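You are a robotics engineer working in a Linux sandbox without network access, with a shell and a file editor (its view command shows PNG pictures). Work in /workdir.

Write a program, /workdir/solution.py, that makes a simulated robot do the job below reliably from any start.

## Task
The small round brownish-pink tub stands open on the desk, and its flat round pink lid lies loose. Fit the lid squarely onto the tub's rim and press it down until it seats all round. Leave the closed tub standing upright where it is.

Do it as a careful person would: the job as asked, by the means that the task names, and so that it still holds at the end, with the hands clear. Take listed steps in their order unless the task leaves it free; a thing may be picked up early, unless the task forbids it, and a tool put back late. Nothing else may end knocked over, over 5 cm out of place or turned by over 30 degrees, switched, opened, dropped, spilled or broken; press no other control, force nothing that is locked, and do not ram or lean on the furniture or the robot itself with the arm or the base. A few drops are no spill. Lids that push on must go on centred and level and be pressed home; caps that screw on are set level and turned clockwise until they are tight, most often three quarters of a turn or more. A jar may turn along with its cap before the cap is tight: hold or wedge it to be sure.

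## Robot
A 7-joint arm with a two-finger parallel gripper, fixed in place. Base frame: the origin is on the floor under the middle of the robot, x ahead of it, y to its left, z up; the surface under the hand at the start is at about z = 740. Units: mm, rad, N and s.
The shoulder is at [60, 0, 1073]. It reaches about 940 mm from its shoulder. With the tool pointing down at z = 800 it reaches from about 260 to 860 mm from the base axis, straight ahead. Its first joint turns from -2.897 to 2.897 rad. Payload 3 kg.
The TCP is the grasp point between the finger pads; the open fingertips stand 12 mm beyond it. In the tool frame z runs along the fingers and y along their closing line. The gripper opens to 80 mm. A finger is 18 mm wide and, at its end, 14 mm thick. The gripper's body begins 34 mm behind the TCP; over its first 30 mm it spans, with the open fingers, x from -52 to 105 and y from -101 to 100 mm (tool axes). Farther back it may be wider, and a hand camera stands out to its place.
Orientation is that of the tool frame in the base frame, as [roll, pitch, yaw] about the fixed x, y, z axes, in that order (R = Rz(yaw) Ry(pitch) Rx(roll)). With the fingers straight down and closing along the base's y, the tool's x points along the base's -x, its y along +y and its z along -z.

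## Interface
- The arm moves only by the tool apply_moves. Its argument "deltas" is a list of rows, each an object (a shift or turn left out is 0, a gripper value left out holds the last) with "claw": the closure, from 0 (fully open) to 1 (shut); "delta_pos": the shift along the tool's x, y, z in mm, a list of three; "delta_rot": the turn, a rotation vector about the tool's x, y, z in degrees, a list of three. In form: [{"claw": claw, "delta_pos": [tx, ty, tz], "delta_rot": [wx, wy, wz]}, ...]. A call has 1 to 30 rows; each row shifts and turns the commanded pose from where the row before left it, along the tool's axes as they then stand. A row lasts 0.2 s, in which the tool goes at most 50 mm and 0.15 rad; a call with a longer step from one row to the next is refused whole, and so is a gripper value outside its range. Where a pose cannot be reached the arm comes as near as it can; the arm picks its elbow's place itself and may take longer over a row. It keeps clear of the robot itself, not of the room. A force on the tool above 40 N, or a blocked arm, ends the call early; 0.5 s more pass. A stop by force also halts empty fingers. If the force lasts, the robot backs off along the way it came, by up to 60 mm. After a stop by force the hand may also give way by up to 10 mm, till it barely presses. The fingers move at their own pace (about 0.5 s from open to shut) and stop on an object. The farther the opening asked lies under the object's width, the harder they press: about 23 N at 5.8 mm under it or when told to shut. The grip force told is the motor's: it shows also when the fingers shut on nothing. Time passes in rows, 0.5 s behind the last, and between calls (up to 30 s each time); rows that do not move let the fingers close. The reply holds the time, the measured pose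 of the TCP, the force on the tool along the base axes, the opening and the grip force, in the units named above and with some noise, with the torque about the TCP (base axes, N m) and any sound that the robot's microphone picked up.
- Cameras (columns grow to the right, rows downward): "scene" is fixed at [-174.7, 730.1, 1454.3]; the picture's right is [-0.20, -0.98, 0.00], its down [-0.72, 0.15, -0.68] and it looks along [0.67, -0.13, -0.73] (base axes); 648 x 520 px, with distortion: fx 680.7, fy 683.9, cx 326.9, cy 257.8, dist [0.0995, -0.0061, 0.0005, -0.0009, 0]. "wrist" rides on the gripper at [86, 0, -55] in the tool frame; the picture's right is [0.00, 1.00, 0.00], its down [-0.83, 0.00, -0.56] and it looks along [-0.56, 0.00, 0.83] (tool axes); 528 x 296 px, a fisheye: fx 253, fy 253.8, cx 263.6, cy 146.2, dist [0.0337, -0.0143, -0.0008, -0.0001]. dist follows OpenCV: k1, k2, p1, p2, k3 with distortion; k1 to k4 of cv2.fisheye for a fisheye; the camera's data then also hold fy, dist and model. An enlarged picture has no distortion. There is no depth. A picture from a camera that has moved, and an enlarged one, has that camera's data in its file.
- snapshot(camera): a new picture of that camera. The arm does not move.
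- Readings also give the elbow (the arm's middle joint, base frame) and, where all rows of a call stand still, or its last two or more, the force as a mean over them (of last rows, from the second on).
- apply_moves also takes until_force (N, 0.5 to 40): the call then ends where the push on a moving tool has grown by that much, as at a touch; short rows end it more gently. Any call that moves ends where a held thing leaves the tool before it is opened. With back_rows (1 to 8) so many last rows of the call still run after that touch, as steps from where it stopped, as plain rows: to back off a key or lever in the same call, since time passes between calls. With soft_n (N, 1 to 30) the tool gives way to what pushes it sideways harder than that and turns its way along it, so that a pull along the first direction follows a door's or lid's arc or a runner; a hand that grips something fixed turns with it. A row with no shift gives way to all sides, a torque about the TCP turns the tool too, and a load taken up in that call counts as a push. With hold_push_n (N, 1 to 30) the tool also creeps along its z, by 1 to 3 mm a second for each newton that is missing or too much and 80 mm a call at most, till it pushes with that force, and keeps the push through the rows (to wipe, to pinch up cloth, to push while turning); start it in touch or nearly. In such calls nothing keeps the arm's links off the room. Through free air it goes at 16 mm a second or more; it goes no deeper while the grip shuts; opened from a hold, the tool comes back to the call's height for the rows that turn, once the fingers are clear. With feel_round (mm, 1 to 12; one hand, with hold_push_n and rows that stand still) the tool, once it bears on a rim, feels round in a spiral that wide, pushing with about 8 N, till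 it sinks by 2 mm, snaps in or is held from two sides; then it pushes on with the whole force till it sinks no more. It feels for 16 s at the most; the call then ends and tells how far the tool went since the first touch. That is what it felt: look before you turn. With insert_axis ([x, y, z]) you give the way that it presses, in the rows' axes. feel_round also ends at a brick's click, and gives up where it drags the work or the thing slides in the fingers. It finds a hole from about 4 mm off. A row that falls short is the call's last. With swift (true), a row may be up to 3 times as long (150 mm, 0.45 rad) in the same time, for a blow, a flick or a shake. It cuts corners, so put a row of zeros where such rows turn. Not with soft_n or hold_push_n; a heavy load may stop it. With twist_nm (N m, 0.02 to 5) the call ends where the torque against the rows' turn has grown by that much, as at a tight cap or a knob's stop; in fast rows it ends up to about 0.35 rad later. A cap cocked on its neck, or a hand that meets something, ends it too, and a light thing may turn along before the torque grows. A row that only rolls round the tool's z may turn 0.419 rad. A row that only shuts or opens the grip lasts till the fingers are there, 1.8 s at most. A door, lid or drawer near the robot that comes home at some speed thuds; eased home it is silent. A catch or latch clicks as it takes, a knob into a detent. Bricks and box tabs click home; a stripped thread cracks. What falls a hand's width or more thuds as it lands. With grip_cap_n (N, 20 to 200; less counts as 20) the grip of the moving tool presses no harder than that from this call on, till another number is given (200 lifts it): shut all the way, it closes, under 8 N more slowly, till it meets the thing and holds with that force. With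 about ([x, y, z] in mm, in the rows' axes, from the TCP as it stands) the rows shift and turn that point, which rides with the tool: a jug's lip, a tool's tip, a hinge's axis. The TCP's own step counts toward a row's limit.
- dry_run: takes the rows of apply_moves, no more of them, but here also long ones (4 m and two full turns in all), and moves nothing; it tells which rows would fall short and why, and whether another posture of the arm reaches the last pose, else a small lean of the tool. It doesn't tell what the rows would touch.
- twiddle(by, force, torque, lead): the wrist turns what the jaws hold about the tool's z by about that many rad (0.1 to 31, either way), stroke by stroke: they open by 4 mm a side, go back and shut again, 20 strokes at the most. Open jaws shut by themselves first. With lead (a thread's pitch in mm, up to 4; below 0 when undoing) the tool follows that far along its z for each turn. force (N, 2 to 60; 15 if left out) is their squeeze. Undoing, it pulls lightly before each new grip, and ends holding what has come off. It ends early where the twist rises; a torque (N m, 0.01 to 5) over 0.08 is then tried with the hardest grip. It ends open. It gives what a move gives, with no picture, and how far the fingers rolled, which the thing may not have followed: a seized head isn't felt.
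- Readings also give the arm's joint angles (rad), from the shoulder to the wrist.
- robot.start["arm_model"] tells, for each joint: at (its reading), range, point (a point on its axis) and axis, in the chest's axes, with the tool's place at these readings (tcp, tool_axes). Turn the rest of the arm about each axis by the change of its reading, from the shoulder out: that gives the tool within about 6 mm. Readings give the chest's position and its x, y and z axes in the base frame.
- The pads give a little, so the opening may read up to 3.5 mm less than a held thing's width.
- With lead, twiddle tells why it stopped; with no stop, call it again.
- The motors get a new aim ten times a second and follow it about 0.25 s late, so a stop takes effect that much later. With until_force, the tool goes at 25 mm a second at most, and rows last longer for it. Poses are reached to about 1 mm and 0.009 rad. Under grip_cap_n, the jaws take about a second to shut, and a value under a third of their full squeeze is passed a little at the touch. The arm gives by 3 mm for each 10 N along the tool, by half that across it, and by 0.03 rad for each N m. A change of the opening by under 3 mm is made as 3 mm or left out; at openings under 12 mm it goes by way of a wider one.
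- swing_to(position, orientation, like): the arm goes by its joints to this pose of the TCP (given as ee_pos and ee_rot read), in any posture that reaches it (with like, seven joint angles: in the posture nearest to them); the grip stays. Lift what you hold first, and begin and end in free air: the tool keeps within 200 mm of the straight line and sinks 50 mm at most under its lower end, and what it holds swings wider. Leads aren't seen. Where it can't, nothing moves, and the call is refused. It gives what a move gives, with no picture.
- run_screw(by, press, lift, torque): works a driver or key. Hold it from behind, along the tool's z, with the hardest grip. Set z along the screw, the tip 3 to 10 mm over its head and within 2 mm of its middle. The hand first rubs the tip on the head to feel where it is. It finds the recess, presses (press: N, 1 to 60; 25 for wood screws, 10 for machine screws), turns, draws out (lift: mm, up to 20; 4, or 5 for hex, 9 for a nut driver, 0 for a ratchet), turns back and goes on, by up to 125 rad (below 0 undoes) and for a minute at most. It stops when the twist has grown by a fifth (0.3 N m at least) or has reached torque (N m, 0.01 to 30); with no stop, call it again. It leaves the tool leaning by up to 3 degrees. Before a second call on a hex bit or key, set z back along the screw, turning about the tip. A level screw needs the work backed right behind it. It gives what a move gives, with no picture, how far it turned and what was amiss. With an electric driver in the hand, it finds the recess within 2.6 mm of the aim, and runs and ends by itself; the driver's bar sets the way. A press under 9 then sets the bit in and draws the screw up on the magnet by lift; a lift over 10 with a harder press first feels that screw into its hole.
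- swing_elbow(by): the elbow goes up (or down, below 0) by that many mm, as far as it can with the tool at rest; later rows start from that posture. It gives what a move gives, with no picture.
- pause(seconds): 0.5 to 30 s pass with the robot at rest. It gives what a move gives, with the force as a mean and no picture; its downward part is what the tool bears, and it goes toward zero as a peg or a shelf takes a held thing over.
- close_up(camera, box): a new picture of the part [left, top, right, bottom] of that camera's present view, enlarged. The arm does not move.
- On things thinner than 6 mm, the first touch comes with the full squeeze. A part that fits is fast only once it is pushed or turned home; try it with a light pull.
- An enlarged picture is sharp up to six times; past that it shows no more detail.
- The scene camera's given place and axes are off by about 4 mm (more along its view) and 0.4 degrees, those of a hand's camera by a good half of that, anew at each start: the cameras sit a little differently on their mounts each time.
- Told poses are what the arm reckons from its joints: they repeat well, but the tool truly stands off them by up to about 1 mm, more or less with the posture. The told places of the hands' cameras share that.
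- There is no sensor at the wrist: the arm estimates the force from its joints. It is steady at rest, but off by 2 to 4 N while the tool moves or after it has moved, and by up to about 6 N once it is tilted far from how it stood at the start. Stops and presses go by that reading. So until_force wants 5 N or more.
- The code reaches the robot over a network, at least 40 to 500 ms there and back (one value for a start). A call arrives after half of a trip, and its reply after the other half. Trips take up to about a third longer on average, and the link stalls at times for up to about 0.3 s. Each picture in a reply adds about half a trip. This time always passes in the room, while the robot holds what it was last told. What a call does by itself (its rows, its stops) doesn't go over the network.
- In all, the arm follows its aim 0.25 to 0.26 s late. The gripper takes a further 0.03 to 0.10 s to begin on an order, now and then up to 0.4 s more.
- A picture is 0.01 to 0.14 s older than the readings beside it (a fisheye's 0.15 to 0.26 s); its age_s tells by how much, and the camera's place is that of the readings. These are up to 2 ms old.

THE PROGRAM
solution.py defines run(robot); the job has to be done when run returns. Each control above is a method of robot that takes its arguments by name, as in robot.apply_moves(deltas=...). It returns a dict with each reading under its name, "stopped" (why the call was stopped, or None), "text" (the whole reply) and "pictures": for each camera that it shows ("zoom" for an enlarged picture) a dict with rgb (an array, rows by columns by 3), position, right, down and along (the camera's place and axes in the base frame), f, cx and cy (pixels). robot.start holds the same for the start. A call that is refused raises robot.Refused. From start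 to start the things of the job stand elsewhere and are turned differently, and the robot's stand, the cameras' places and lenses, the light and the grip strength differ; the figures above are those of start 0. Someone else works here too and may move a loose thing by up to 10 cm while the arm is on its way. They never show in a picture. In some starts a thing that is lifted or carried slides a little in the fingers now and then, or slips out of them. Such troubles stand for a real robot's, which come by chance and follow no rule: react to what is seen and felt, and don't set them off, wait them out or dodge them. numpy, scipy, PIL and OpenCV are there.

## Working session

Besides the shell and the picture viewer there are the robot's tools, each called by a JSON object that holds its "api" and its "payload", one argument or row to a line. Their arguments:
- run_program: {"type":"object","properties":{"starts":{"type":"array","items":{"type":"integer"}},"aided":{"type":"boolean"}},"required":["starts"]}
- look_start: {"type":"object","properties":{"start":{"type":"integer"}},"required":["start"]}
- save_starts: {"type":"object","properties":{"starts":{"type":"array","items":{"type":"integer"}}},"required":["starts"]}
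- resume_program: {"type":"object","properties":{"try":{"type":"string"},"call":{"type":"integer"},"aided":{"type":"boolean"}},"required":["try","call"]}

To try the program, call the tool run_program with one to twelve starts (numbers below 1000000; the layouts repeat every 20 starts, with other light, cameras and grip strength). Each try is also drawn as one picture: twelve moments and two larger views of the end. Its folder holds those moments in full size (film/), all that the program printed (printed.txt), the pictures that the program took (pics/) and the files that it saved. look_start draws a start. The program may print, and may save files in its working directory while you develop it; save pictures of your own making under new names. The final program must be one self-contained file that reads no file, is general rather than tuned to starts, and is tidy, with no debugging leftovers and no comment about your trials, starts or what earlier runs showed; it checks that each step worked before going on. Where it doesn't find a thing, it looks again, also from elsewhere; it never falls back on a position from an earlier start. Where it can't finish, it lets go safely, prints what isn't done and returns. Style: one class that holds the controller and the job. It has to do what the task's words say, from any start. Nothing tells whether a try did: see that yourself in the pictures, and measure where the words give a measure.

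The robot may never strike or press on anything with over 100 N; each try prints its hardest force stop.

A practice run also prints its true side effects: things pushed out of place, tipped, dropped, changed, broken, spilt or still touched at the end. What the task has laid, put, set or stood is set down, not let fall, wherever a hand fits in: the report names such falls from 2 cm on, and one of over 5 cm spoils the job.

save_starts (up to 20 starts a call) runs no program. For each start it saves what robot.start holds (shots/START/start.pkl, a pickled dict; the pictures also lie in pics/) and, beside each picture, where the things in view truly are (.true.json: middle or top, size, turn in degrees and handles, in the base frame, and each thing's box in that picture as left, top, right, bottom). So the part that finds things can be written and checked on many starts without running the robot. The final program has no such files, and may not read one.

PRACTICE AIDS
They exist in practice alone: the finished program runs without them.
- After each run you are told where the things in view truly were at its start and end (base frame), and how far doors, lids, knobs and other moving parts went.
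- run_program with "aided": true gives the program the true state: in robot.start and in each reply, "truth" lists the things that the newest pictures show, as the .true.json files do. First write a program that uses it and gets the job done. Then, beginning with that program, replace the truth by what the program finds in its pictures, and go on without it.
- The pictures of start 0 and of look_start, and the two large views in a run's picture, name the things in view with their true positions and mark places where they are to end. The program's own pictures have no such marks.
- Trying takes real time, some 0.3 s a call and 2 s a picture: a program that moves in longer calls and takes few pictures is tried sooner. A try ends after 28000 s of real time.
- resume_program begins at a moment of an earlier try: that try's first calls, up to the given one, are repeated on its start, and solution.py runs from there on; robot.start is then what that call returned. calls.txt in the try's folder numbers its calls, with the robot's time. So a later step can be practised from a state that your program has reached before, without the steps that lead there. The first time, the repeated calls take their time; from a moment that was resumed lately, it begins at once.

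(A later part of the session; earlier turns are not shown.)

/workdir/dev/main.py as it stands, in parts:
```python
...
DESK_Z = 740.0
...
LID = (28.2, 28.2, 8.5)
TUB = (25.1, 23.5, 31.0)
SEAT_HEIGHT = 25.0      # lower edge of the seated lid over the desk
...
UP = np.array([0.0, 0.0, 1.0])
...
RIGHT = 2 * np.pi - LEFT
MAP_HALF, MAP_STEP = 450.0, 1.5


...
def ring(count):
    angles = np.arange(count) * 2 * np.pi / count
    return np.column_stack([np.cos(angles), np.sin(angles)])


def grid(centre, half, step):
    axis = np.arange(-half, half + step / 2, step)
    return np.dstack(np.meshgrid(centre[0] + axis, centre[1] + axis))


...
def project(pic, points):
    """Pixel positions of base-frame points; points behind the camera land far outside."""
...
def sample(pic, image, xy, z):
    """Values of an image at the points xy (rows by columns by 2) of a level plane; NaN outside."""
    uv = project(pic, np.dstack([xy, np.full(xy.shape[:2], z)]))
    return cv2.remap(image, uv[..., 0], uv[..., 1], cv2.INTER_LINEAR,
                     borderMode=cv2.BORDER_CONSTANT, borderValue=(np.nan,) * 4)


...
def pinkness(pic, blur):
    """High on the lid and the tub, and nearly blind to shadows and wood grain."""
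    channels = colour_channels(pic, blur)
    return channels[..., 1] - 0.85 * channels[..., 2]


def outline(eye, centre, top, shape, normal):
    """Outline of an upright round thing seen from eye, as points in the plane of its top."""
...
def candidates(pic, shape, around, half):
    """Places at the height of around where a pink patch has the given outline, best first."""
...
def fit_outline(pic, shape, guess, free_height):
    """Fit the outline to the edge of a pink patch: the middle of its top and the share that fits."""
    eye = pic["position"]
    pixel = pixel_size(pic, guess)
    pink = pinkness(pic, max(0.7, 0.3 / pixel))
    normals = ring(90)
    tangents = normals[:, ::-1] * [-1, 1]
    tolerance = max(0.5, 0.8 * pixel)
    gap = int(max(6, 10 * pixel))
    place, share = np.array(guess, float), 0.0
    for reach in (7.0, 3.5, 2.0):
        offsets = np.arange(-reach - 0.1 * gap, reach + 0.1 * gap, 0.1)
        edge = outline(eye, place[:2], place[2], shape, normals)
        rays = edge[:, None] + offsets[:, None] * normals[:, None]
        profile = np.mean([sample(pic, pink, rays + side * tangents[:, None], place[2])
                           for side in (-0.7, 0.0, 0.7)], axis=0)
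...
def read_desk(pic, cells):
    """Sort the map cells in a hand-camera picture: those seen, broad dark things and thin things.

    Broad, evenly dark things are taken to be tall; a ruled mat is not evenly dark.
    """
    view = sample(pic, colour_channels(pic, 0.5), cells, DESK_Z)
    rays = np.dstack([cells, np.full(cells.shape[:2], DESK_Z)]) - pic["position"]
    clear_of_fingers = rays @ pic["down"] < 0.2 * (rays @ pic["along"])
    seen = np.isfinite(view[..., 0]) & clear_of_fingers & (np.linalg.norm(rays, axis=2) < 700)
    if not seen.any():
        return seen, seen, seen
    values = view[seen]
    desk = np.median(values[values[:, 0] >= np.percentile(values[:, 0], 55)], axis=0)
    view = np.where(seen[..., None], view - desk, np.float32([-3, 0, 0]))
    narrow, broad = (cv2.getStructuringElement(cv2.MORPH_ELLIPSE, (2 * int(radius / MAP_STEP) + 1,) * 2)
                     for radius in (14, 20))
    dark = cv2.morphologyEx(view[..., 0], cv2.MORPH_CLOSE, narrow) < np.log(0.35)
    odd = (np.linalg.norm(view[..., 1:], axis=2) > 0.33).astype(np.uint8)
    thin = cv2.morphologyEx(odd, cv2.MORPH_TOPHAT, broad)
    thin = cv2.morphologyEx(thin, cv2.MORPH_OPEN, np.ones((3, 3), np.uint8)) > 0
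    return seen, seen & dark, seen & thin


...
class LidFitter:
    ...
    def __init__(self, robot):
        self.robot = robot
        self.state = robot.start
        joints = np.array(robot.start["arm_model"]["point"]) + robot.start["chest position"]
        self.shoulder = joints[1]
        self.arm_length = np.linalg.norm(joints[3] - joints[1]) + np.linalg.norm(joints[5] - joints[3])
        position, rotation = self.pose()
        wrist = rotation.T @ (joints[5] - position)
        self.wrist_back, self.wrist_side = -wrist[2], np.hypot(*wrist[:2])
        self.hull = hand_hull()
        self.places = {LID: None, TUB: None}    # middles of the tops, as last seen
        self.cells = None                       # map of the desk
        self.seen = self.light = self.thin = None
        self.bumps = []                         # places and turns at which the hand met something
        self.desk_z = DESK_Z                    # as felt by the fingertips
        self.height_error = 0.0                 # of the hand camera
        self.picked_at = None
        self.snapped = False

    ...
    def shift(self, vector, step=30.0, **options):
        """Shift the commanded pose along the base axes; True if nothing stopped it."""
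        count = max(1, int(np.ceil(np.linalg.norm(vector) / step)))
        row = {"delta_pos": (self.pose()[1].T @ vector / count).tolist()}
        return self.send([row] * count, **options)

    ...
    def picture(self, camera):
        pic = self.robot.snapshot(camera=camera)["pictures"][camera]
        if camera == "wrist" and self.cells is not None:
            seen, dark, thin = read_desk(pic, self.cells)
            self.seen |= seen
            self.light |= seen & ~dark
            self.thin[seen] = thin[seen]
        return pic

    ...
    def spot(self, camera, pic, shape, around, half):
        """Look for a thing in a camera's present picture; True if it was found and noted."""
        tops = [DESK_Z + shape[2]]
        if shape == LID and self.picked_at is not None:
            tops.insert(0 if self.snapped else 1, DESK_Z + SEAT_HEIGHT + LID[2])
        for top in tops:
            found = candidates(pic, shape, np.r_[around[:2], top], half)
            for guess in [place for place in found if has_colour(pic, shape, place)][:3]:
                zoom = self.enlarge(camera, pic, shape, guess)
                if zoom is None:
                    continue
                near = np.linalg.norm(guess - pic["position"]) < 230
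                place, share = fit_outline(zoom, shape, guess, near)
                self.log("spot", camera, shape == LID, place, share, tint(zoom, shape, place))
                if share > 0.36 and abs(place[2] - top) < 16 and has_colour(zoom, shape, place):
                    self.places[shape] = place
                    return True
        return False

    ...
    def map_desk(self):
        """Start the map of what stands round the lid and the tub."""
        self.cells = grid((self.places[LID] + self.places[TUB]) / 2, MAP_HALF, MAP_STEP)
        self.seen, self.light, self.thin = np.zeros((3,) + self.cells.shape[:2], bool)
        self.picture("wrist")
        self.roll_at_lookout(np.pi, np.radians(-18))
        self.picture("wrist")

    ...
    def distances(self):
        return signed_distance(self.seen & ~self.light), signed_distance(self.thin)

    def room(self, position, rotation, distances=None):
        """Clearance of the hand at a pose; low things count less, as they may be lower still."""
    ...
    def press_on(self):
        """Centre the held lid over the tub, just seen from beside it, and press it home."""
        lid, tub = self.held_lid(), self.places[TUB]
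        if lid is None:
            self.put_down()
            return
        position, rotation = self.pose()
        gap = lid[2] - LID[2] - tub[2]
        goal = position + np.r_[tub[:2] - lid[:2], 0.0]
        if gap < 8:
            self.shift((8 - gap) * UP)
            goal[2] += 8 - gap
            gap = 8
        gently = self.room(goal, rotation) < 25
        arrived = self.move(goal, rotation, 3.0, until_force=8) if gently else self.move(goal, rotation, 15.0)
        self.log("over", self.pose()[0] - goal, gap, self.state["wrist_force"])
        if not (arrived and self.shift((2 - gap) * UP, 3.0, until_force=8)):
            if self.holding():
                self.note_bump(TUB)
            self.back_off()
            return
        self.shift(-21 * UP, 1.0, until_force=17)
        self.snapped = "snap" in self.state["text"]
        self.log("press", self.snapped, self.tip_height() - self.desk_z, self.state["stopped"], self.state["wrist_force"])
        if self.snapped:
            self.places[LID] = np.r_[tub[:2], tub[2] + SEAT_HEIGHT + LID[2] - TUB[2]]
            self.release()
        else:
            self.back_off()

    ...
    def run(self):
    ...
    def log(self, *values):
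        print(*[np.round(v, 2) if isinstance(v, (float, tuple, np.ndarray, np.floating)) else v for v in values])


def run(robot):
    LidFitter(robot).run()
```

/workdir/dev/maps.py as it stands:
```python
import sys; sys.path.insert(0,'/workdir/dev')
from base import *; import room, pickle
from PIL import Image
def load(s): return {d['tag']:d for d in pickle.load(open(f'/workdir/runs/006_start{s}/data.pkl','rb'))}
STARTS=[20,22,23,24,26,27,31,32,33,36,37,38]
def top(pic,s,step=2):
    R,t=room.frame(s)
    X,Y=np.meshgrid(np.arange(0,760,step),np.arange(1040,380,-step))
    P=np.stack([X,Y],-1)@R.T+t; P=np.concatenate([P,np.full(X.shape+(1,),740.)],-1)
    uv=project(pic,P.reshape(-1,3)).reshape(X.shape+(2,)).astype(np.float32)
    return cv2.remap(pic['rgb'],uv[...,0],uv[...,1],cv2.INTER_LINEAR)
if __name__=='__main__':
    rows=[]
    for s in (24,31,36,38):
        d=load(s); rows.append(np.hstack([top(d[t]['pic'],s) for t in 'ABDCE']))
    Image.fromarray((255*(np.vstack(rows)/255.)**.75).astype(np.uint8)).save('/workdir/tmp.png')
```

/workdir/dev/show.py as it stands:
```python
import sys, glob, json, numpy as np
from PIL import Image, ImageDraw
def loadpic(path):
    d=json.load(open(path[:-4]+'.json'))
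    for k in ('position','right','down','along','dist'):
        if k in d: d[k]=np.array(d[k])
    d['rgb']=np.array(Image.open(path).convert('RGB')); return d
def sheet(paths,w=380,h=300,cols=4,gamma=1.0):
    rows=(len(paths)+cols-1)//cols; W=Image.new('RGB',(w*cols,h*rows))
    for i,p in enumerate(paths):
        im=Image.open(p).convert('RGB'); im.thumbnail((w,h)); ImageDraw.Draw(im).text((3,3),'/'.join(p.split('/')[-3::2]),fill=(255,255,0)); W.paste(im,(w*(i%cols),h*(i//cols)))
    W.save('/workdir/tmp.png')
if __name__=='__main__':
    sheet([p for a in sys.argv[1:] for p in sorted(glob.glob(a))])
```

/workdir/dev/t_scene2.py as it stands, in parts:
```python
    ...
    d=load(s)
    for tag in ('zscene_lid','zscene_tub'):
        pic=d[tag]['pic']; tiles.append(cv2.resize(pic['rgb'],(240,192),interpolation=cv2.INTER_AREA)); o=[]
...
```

View /workdir/tmp.png

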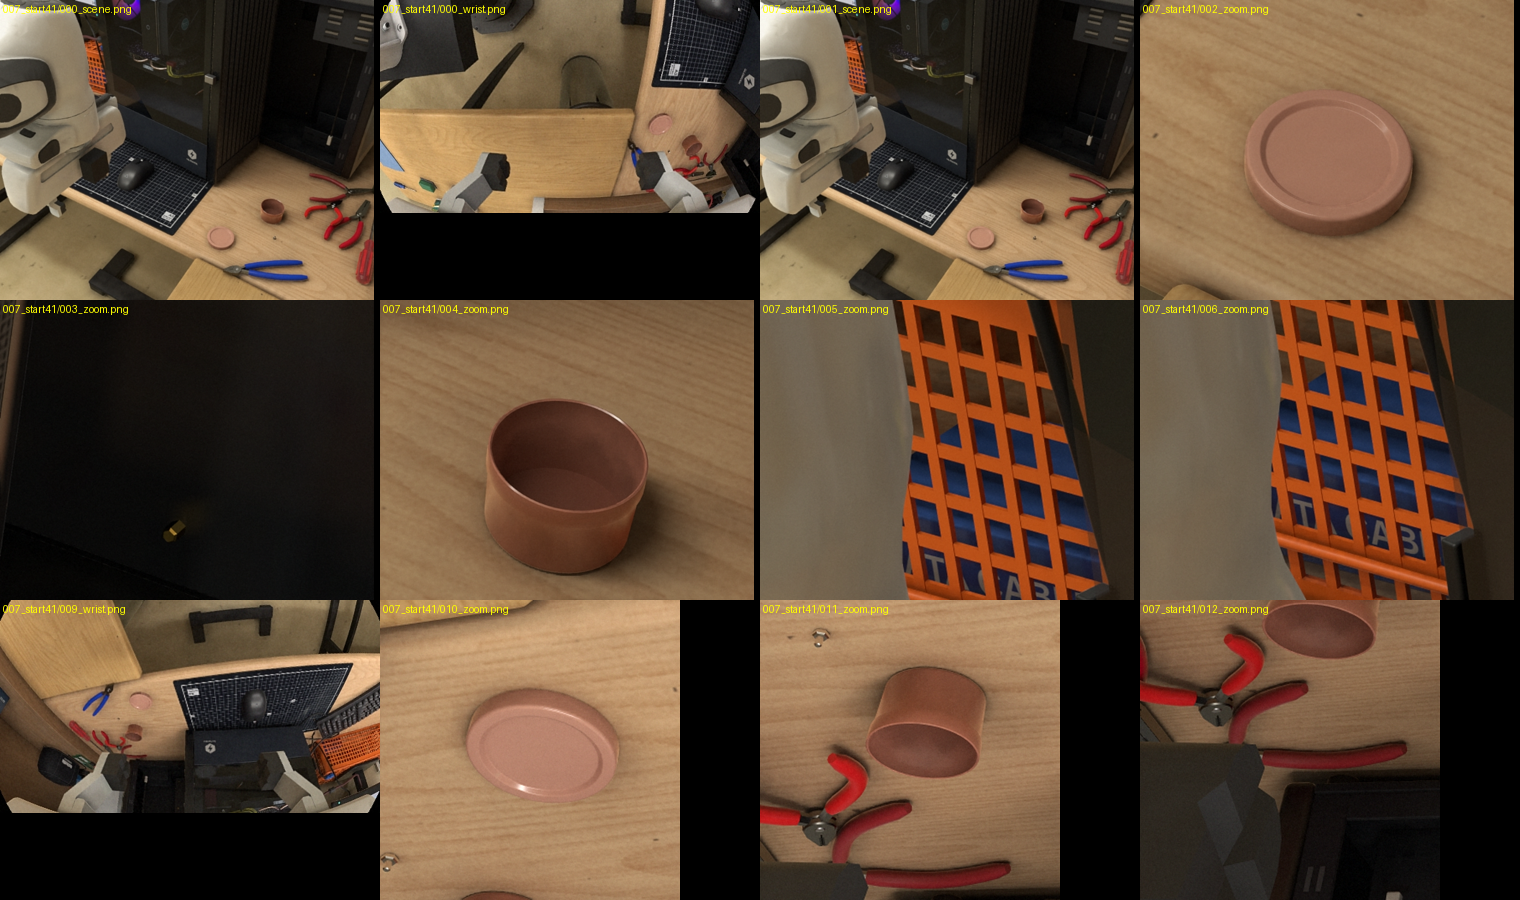

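```bash
cd /workdir/dev && cat > t_res.py <<'E'
from main import *; from show import loadpic
from PIL import Image
tiles=[]
for f,shape,g in (('002',LID,[293.78,600.75,748.5]),('004',TUB,[358.72,715.05,771]),('011',TUB,[355.96,729.86,771])):
    pic=loadpic(f'../runs/007_start41/pics/{f}_zoom.png'); g=np.array(g)
    print({k:v for k,v in pic.items() if k!='rgb'})
    pk=pinkness(pic,1.5); im=np.dstack([np.clip((pk-np.median(pk))*500+100,0,255)]*3).astype(np.uint8)
    e=outline(pic['position'],g[:2],g[2],shape,ring(90)); uv=project(pic,np.c_[e,np.full(90,g[2])])
    for u in uv: cv2.circle(im,tuple(int(round(x)) for x in u),2,(255,0,0),-1)
    tiles.append(im[:520,:528] if f=='011' else im)
Image.fromarray(np.hstack(tiles)).save('../tmp.png')
E
python t_res.py
```

```text
{'position': array([ 513.6,  109. , 1392.1]), 'right': array([0.8556, 0.5176, 0.    ]), 'down': array([ 0.3173, -0.5245, -0.79  ]), 'along': array([-0.4089,  0.676 , -0.613 ]), 'f': 4236.4, 'cx': -17.6, 'cy': -673.2, 'age_s': 0.071}
{'position': array([ 513.6,  109. , 1392.1]), 'right': array([0.8556, 0.5176, 0.    ]), 'down': array([ 0.3173, -0.5245, -0.79  ]), 'along': array([-0.4089,  0.676 , -0.613 ]), 'f': 4702.1, 'cx': -671.8, 'cy': -417.6, 'age_s': 0.121}
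{'position': array([ 117.1,  317.8, 1031.7]), 'right': array([-0.9841,  0.1775, -0.0018]), 'down': array([0.1146, 0.6426, 0.7575]), 'along': array([ 0.1356,  0.7453, -0.6528]), 'f': 1969.7, 'cx': 909.4, 'cy': -97.3, 'age_s': 0.191}
```

View /workdir/tmp.png

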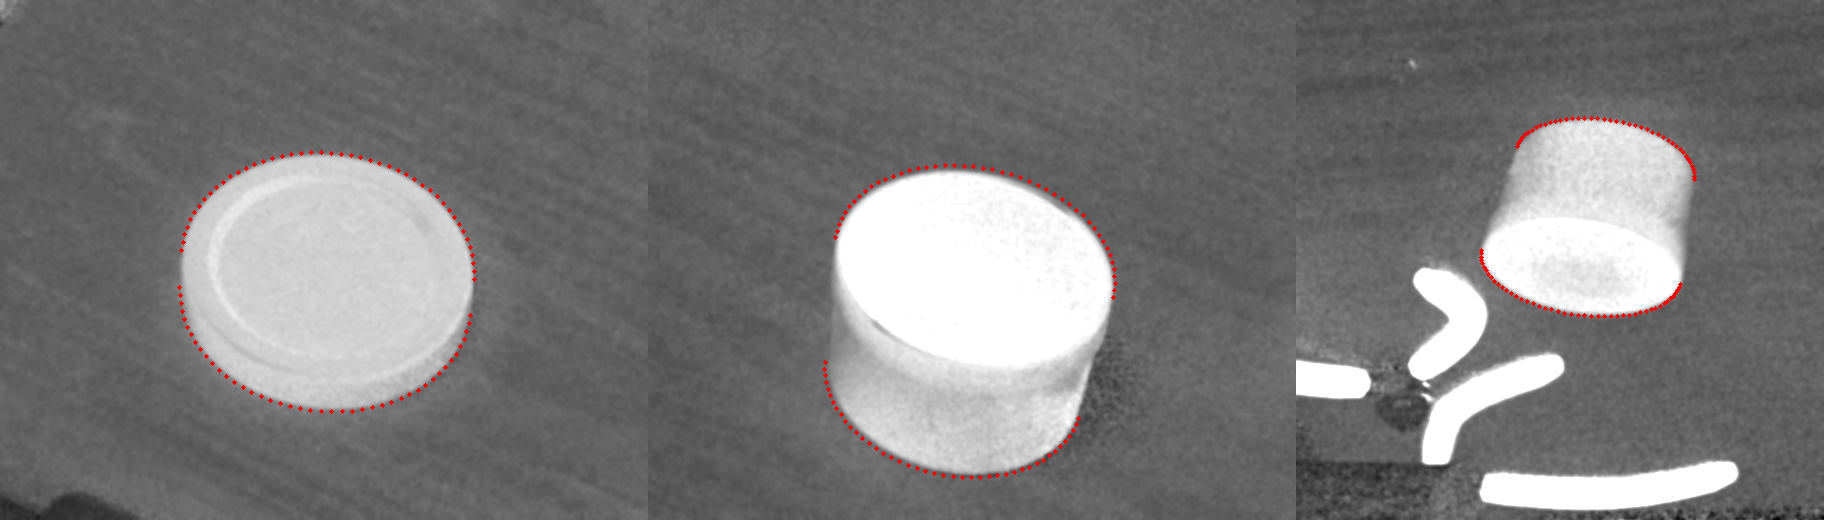

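```bash
cd /workdir/dev && cat > t_cal.py <<'E'
from maps import load, STARTS, room
from main import *
from scipy.optimize import least_squares
np.set_printoptions(linewidth=200,precision=2,suppress=True,floatmode='fixed')
def edges(pic,shape,g):
    n=ring(120); e=outline(pic['position'],g[:2],g[2],shape,n); off=np.arange(-3,3,.05)
    pk=np.clip(pinkness(pic,1.0),None,None)
    pr=sample(pic,pk,e[:,None]+off[:,None]*n[:,None],g[2]); d=cv2.GaussianBlur(np.nan_to_num(pr[:,:-16]-pr[:,16:]),(31,1),6)
    ok=d.max(1)>.06
    return n[ok],(e+off[8:-8][d.argmax(1)][:,None]*n)[ok]
for tag,shape,f in (('zscene_lid',LID,room.lid),('zscene_tub',TUB,room.tub)):
    res=[]
    for s in STARTS:
        pic=load(s)[tag]['pic']; g=candidates(pic,shape,np.r_[f(s),DESK_Z+shape[2]],40)[0]; g,_=fit_outline(pic,shape,g,False)
        n,P=edges(pic,shape,g)
        def r(x): 
            sh=(x[2],x[2],x[3]) if shape==LID else (x[2],x[3],x[4])
            return ((outline(pic['position'],x[:2],g[2],sh,n)-P)*n).sum(1)
        o=least_squares(r,np.r_[g[:2],shape[1:] if shape==LID else shape],loss='cauchy',f_scale=.3); res.append(o.x[2:])
    print(tag,np.median(res,0),np.std(res,0))
for tag,shape,f in (('zlid',LID,room.lid),('ztub',TUB,room.tub)):
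    z=[fit_outline(load(s)[tag]['pic'],shape,np.r_[f(s),DESK_Z+shape[2]],True)[0][2]-DESK_Z-shape[2] for s in STARTS]; print(tag,np.array(z),np.mean(z))
E
python t_cal.py; cat ../runs/007_start56/calls.txt | tr '\n' ';'
```

```text
zscene_lid [28.03  8.31] [0.13 0.29]
zscene_tub [24.99 23.08 29.99] [0.12 0.25 1.06]
zlid [ 0.16 -0.44 -1.84  1.56 -1.26 -4.21  3.42 -2.57  3.81  1.76  3.15  0.24] 0.31411037931419133
ztub [ 0.44 -0.53 -2.20  1.57 -1.24 -4.41  3.04 -2.25  3.30  1.54  3.03  0.20] 0.20633161808654185
1 0.1 s snapshot;2 1.1 s close_up;3 2.1 s close_up;4 2.3 s snapshot;5 4.5 s apply_moves;6 4.6 s snapshot;7 8.8 s apply_moves;8 12.0 s apply_moves;9 14.4 s apply_moves;10 14.5 s snapshot;11 14.8 s close_up;12 16.3 s apply_moves;13 18.4 s apply_moves;14 20.3 s apply_moves;15 21.1 s apply_moves;16 22.6 s apply_moves;17 24.3 s apply_moves;18 26.5 s apply_moves;19 26.6 s snapshot;20 26.9 s close_up;21 27.2 s snapshot;22 27.4 s close_up;23 31.9 s apply_moves;24 33.3 s apply_moves;25 38.2 s apply_moves;26 39.2 s apply_moves;27 40.5 s apply_moves;28 42.3 s apply_moves;29 42.5 s snapshot;30 42.8 s close_up;31 45.1 s apply_moves;
```

View /workdir/runs/007_start56/film.png

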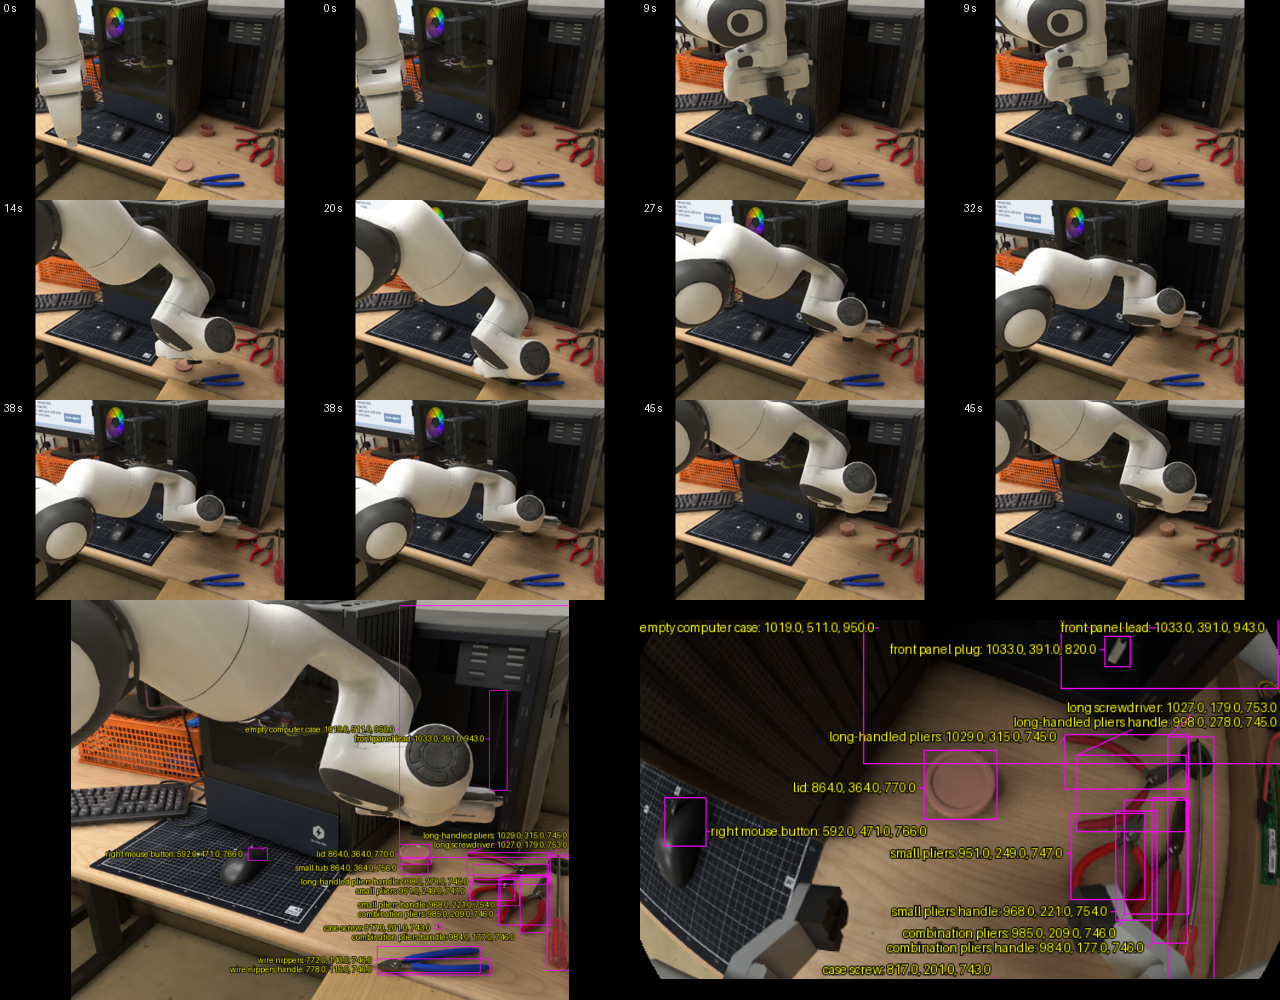

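```bash
cd /workdir/dev && cat > t_map.py <<'E'
import sys,glob
from main import *; from show import loadpic; import room
from PIL import Image
def tiles(run,files=None,crop=(60,60,540,540)):
    s=int(run.split('start')[-1].strip('/')); cells=grid((room.lid(s)+room.tub(s))/2,MAP_HALF,MAP_STEP)
    S,L,T=np.zeros((3,)+cells.shape[:2],bool); out=[]
    for f in sorted(glob.glob(run+'/pics/*_wrist.png'))[1:][:files]:
        pic=loadpic(f); seen,dark,thin=read_desk(pic,cells); S|=seen; L|=seen&~dark; T[seen]=thin[seen]
        im=np.nan_to_num(sample(pic,pic['rgb'].astype(np.float32),cells,740.)); im=255*(im/255)**.7
        im[~seen]*=.4
        for m,c in ((dark,(255,0,255)),(thin,(0,255,0)),(S&~L,(255,255,0))):
            e=m&~cv2.erode(m.astype(np.uint8),np.ones((3,3))).astype(bool); im[e]=c
        out.append(im[crop[1]:crop[3],crop[0]:crop[2]][::-1].astype(np.uint8))
    return out
if __name__=='__main__':
    Image.fromarray(np.vstack([np.hstack(tiles('../runs/'+r,4)) for r in sys.argv[1:]])).save('../tmp.png')
E
python t_map.py 007_start56
```

```text
(no output)
```

View /workdir/tmp.png

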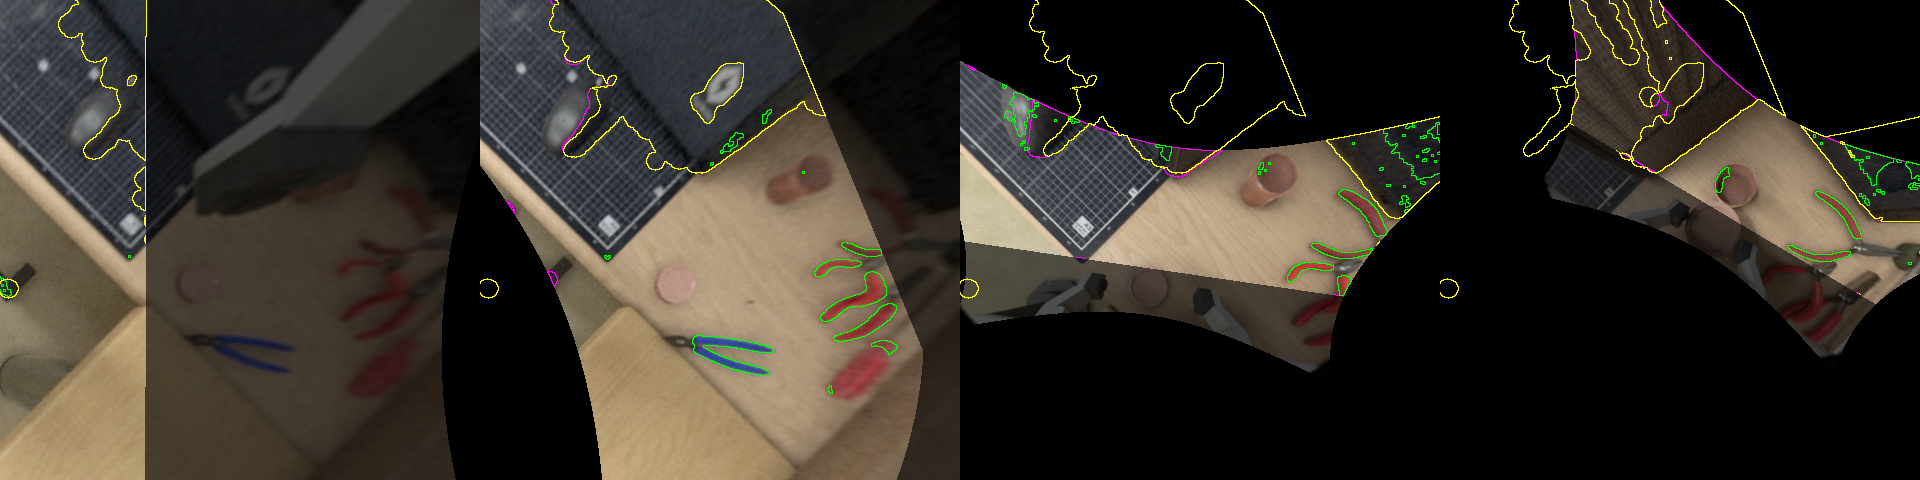

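```bash
cd /workdir/dev && python - <<'E'
s=open('main.py').read()
s=s.replace("TUB = (25.1, 23.5, 31.0)","TUB = (25.1, 23.2, 31.0)")
s=s.replace("tolerance = max(0.5, 0.8 * pixel)","tolerance = 0.6 if free_height else TOL")
s=s.replace("MAP_HALF, MAP_STEP = 450.0, 1.5","MAP_HALF, MAP_STEP = 450.0, 1.5\nTOL=1.5")
s=s.replace('''    """Sort the map cells in a hand-camera picture: those seen, broad dark things and thin things.
''','''    """Sort the map cells in a hand-camera picture: seen, light, broad and dark, and thin things.
''')
s=s.replace("return seen, seen, seen\n","return seen, seen, seen, seen\n")
s=s.replace('''    dark = cv2.morphologyEx(view[..., 0], cv2.MORPH_CLOSE, narrow) < np.log(0.35)
    odd = (np.linalg.norm(view[..., 1:], axis=2) > 0.33).astype(np.uint8)
    thin = cv2.morphologyEx(odd, cv2.MORPH_TOPHAT, broad)
''','''    level = np.exp(cv2.morphologyEx(view[..., 0], cv2.MORPH_CLOSE, narrow))
    odd = (np.linalg.norm(view[..., 1:], axis=2) > 0.33) | (np.exp(view[..., 0]) < 0.55)
    thin = cv2.morphologyEx(odd.astype(np.uint8), cv2.MORPH_TOPHAT, broad)
''')
s=s.replace("return seen, seen & dark, seen & thin","return seen, seen & (level > 0.48), seen & (level < 0.35), seen & thin")
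s=s.replace('''            seen, dark, thin = read_desk(pic, self.cells)
            self.seen |= seen
            self.light |= seen & ~dark
''','''            seen, light, dark, thin = read_desk(pic, self.cells)
            self.light |= light
            self.dark |= dark
''')
s=s.replace("self.seen = self.light = self.thin = None","self.light = self.dark = self.thin = None").replace("self.seen, self.light, self.thin =","self.light, self.dark, self.thin =").replace("self.seen & ~self.light","self.dark & ~self.light")
s=s.replace("self.shift(-21 * UP","self.shift(-24 * UP")
open('main.py','w').write(s)
t=open('t_map.py').read()
t=t.replace("seen,dark,thin=read_desk(pic,cells); S|=seen; L|=seen&~dark;","seen,light,dark,thin=read_desk(pic,cells); S|=dark; L|=light;")
open('t_map.py','w').write(t)
E
cat > t_tol.py <<'E'
from maps import load, STARTS, room
import main; from main import *; from show import loadpic
np.set_printoptions(linewidth=220,precision=2,suppress=True,floatmode='fixed')
good=[];bad=[]
for s in STARTS:
    d=load(s)
    for tag,shape,other,f in (('zscene_lid',LID,TUB,room.lid),('zscene_tub',TUB,LID,room.tub)):
        pic=d[tag]['pic']; good.append((pic,shape,candidates(pic,shape,np.r_[f(s),DESK_Z+shape[2]],40)[0]))
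        bad+=[(pic,other,g) for g in candidates(pic,other,np.r_[f(s),DESK_Z+other[2]],40)[:1]]
P=lambda n:loadpic(f'../runs/007_start41/pics/{n}_zoom.png')
good+=[(P('002'),LID,np.array([293.78,600.75,748.5])),(P('004'),TUB,np.array([358.72,715.05,771])),(P('011'),TUB,np.array([355.96,729.86,771]))]
bad+=[(P('003'),LID,np.array([199.4,1206.68,748.5])),(P('005'),TUB,np.array([-411.22,993.86,771])),(P('006'),TUB,np.array([-371.33,971.24,771])),(P('012'),TUB,np.array([412.06,845.22,771]))]
for tol in (1.0,1.3,1.6,2.0):
    main.TOL=tol
    print(tol,'good',np.sort([fit_outline(p,s,g,False)[1] for p,s,g in good])[:8],'bad',np.sort([fit_outline(p,s,g,False)[1] for p,s,g in bad[:-4]])[-6:],np.array([fit_outline(p,s,g,False)[1] for p,s,g in bad[-4:]]))
E
python t_tol.py; python t_map.py 007_start56
```

```text
1.0 good [0.62 0.74 0.76 0.78 0.83 0.86 0.88 0.89] bad [0.44 0.46 0.47 0.48 0.49 0.50] [0.17 0.28 0.33 0.18]
1.3 good [0.80 0.81 0.84 0.88 0.89 0.91 0.92 0.92] bad [0.50 0.52 0.53 0.54 0.59 0.61] [0.22 0.28 0.43 0.21]
1.6 good [0.81 0.82 0.86 0.88 0.89 0.92 0.92 0.93] bad [0.54 0.57 0.60 0.60 0.62 0.69] [0.26 0.34 0.46 0.31]
2.0 good [0.81 0.83 0.87 0.88 0.90 0.92 0.93 0.96] bad [0.64 0.66 0.68 0.69 0.72 0.83] [0.26 0.40 0.59 0.41]
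```

View /workdir/tmp.png

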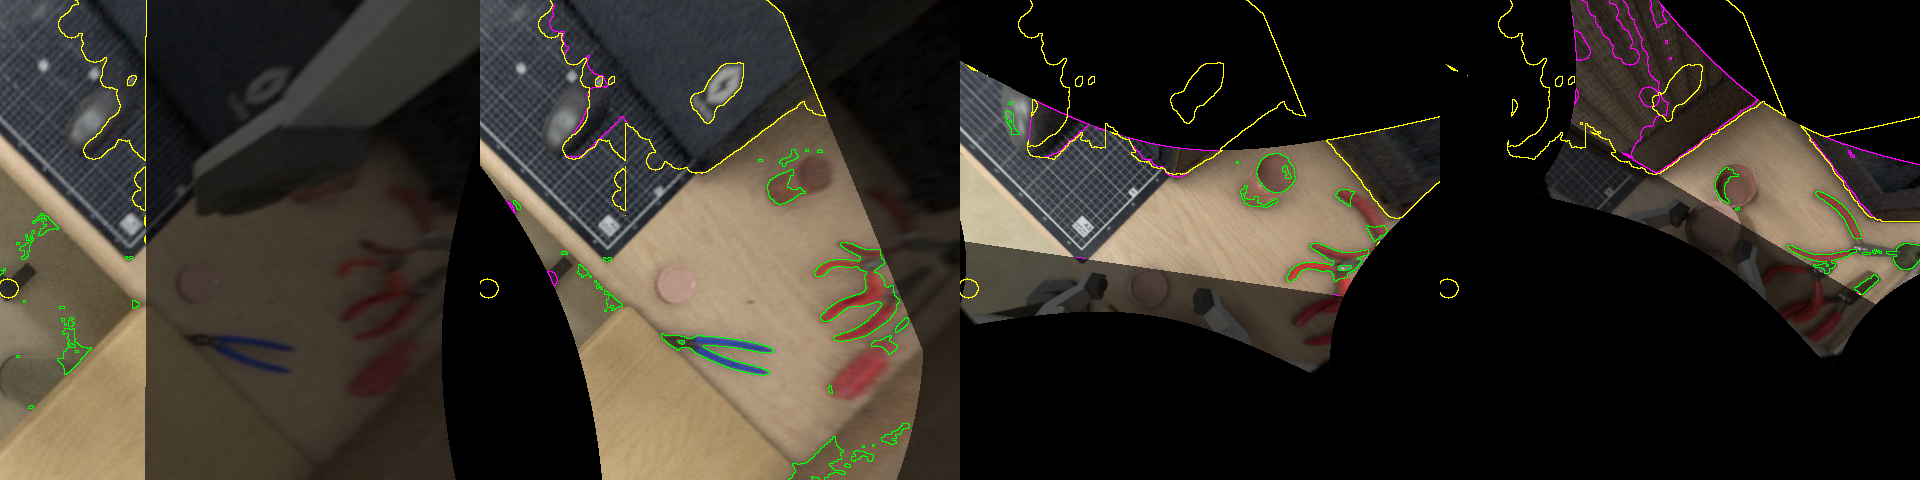

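```bash
cd /workdir/dev && python - <<'E'
s=open('main.py').read()
s=s.replace("\nTOL=1.5","").replace("else TOL","else 1.2").replace("share > 0.36","share > 0.5")
s=s.replace("    return seen, seen & (level > 0.48), seen & (level < 0.35), seen & thin","    inner = cv2.erode(seen.astype(np.uint8), narrow) > 0\n    return seen, seen & (level > 0.48), inner & (level < 0.35), seen & thin")
s=s.replace("else v for v in values])","else str(v)[:40] for v in values], '@%.0f' % self.state['clock'], file=open('log.txt', 'a'))")
open('main.py','w').write(s)
E
cp main.py ../solution.py
```

```text
(no output)
```

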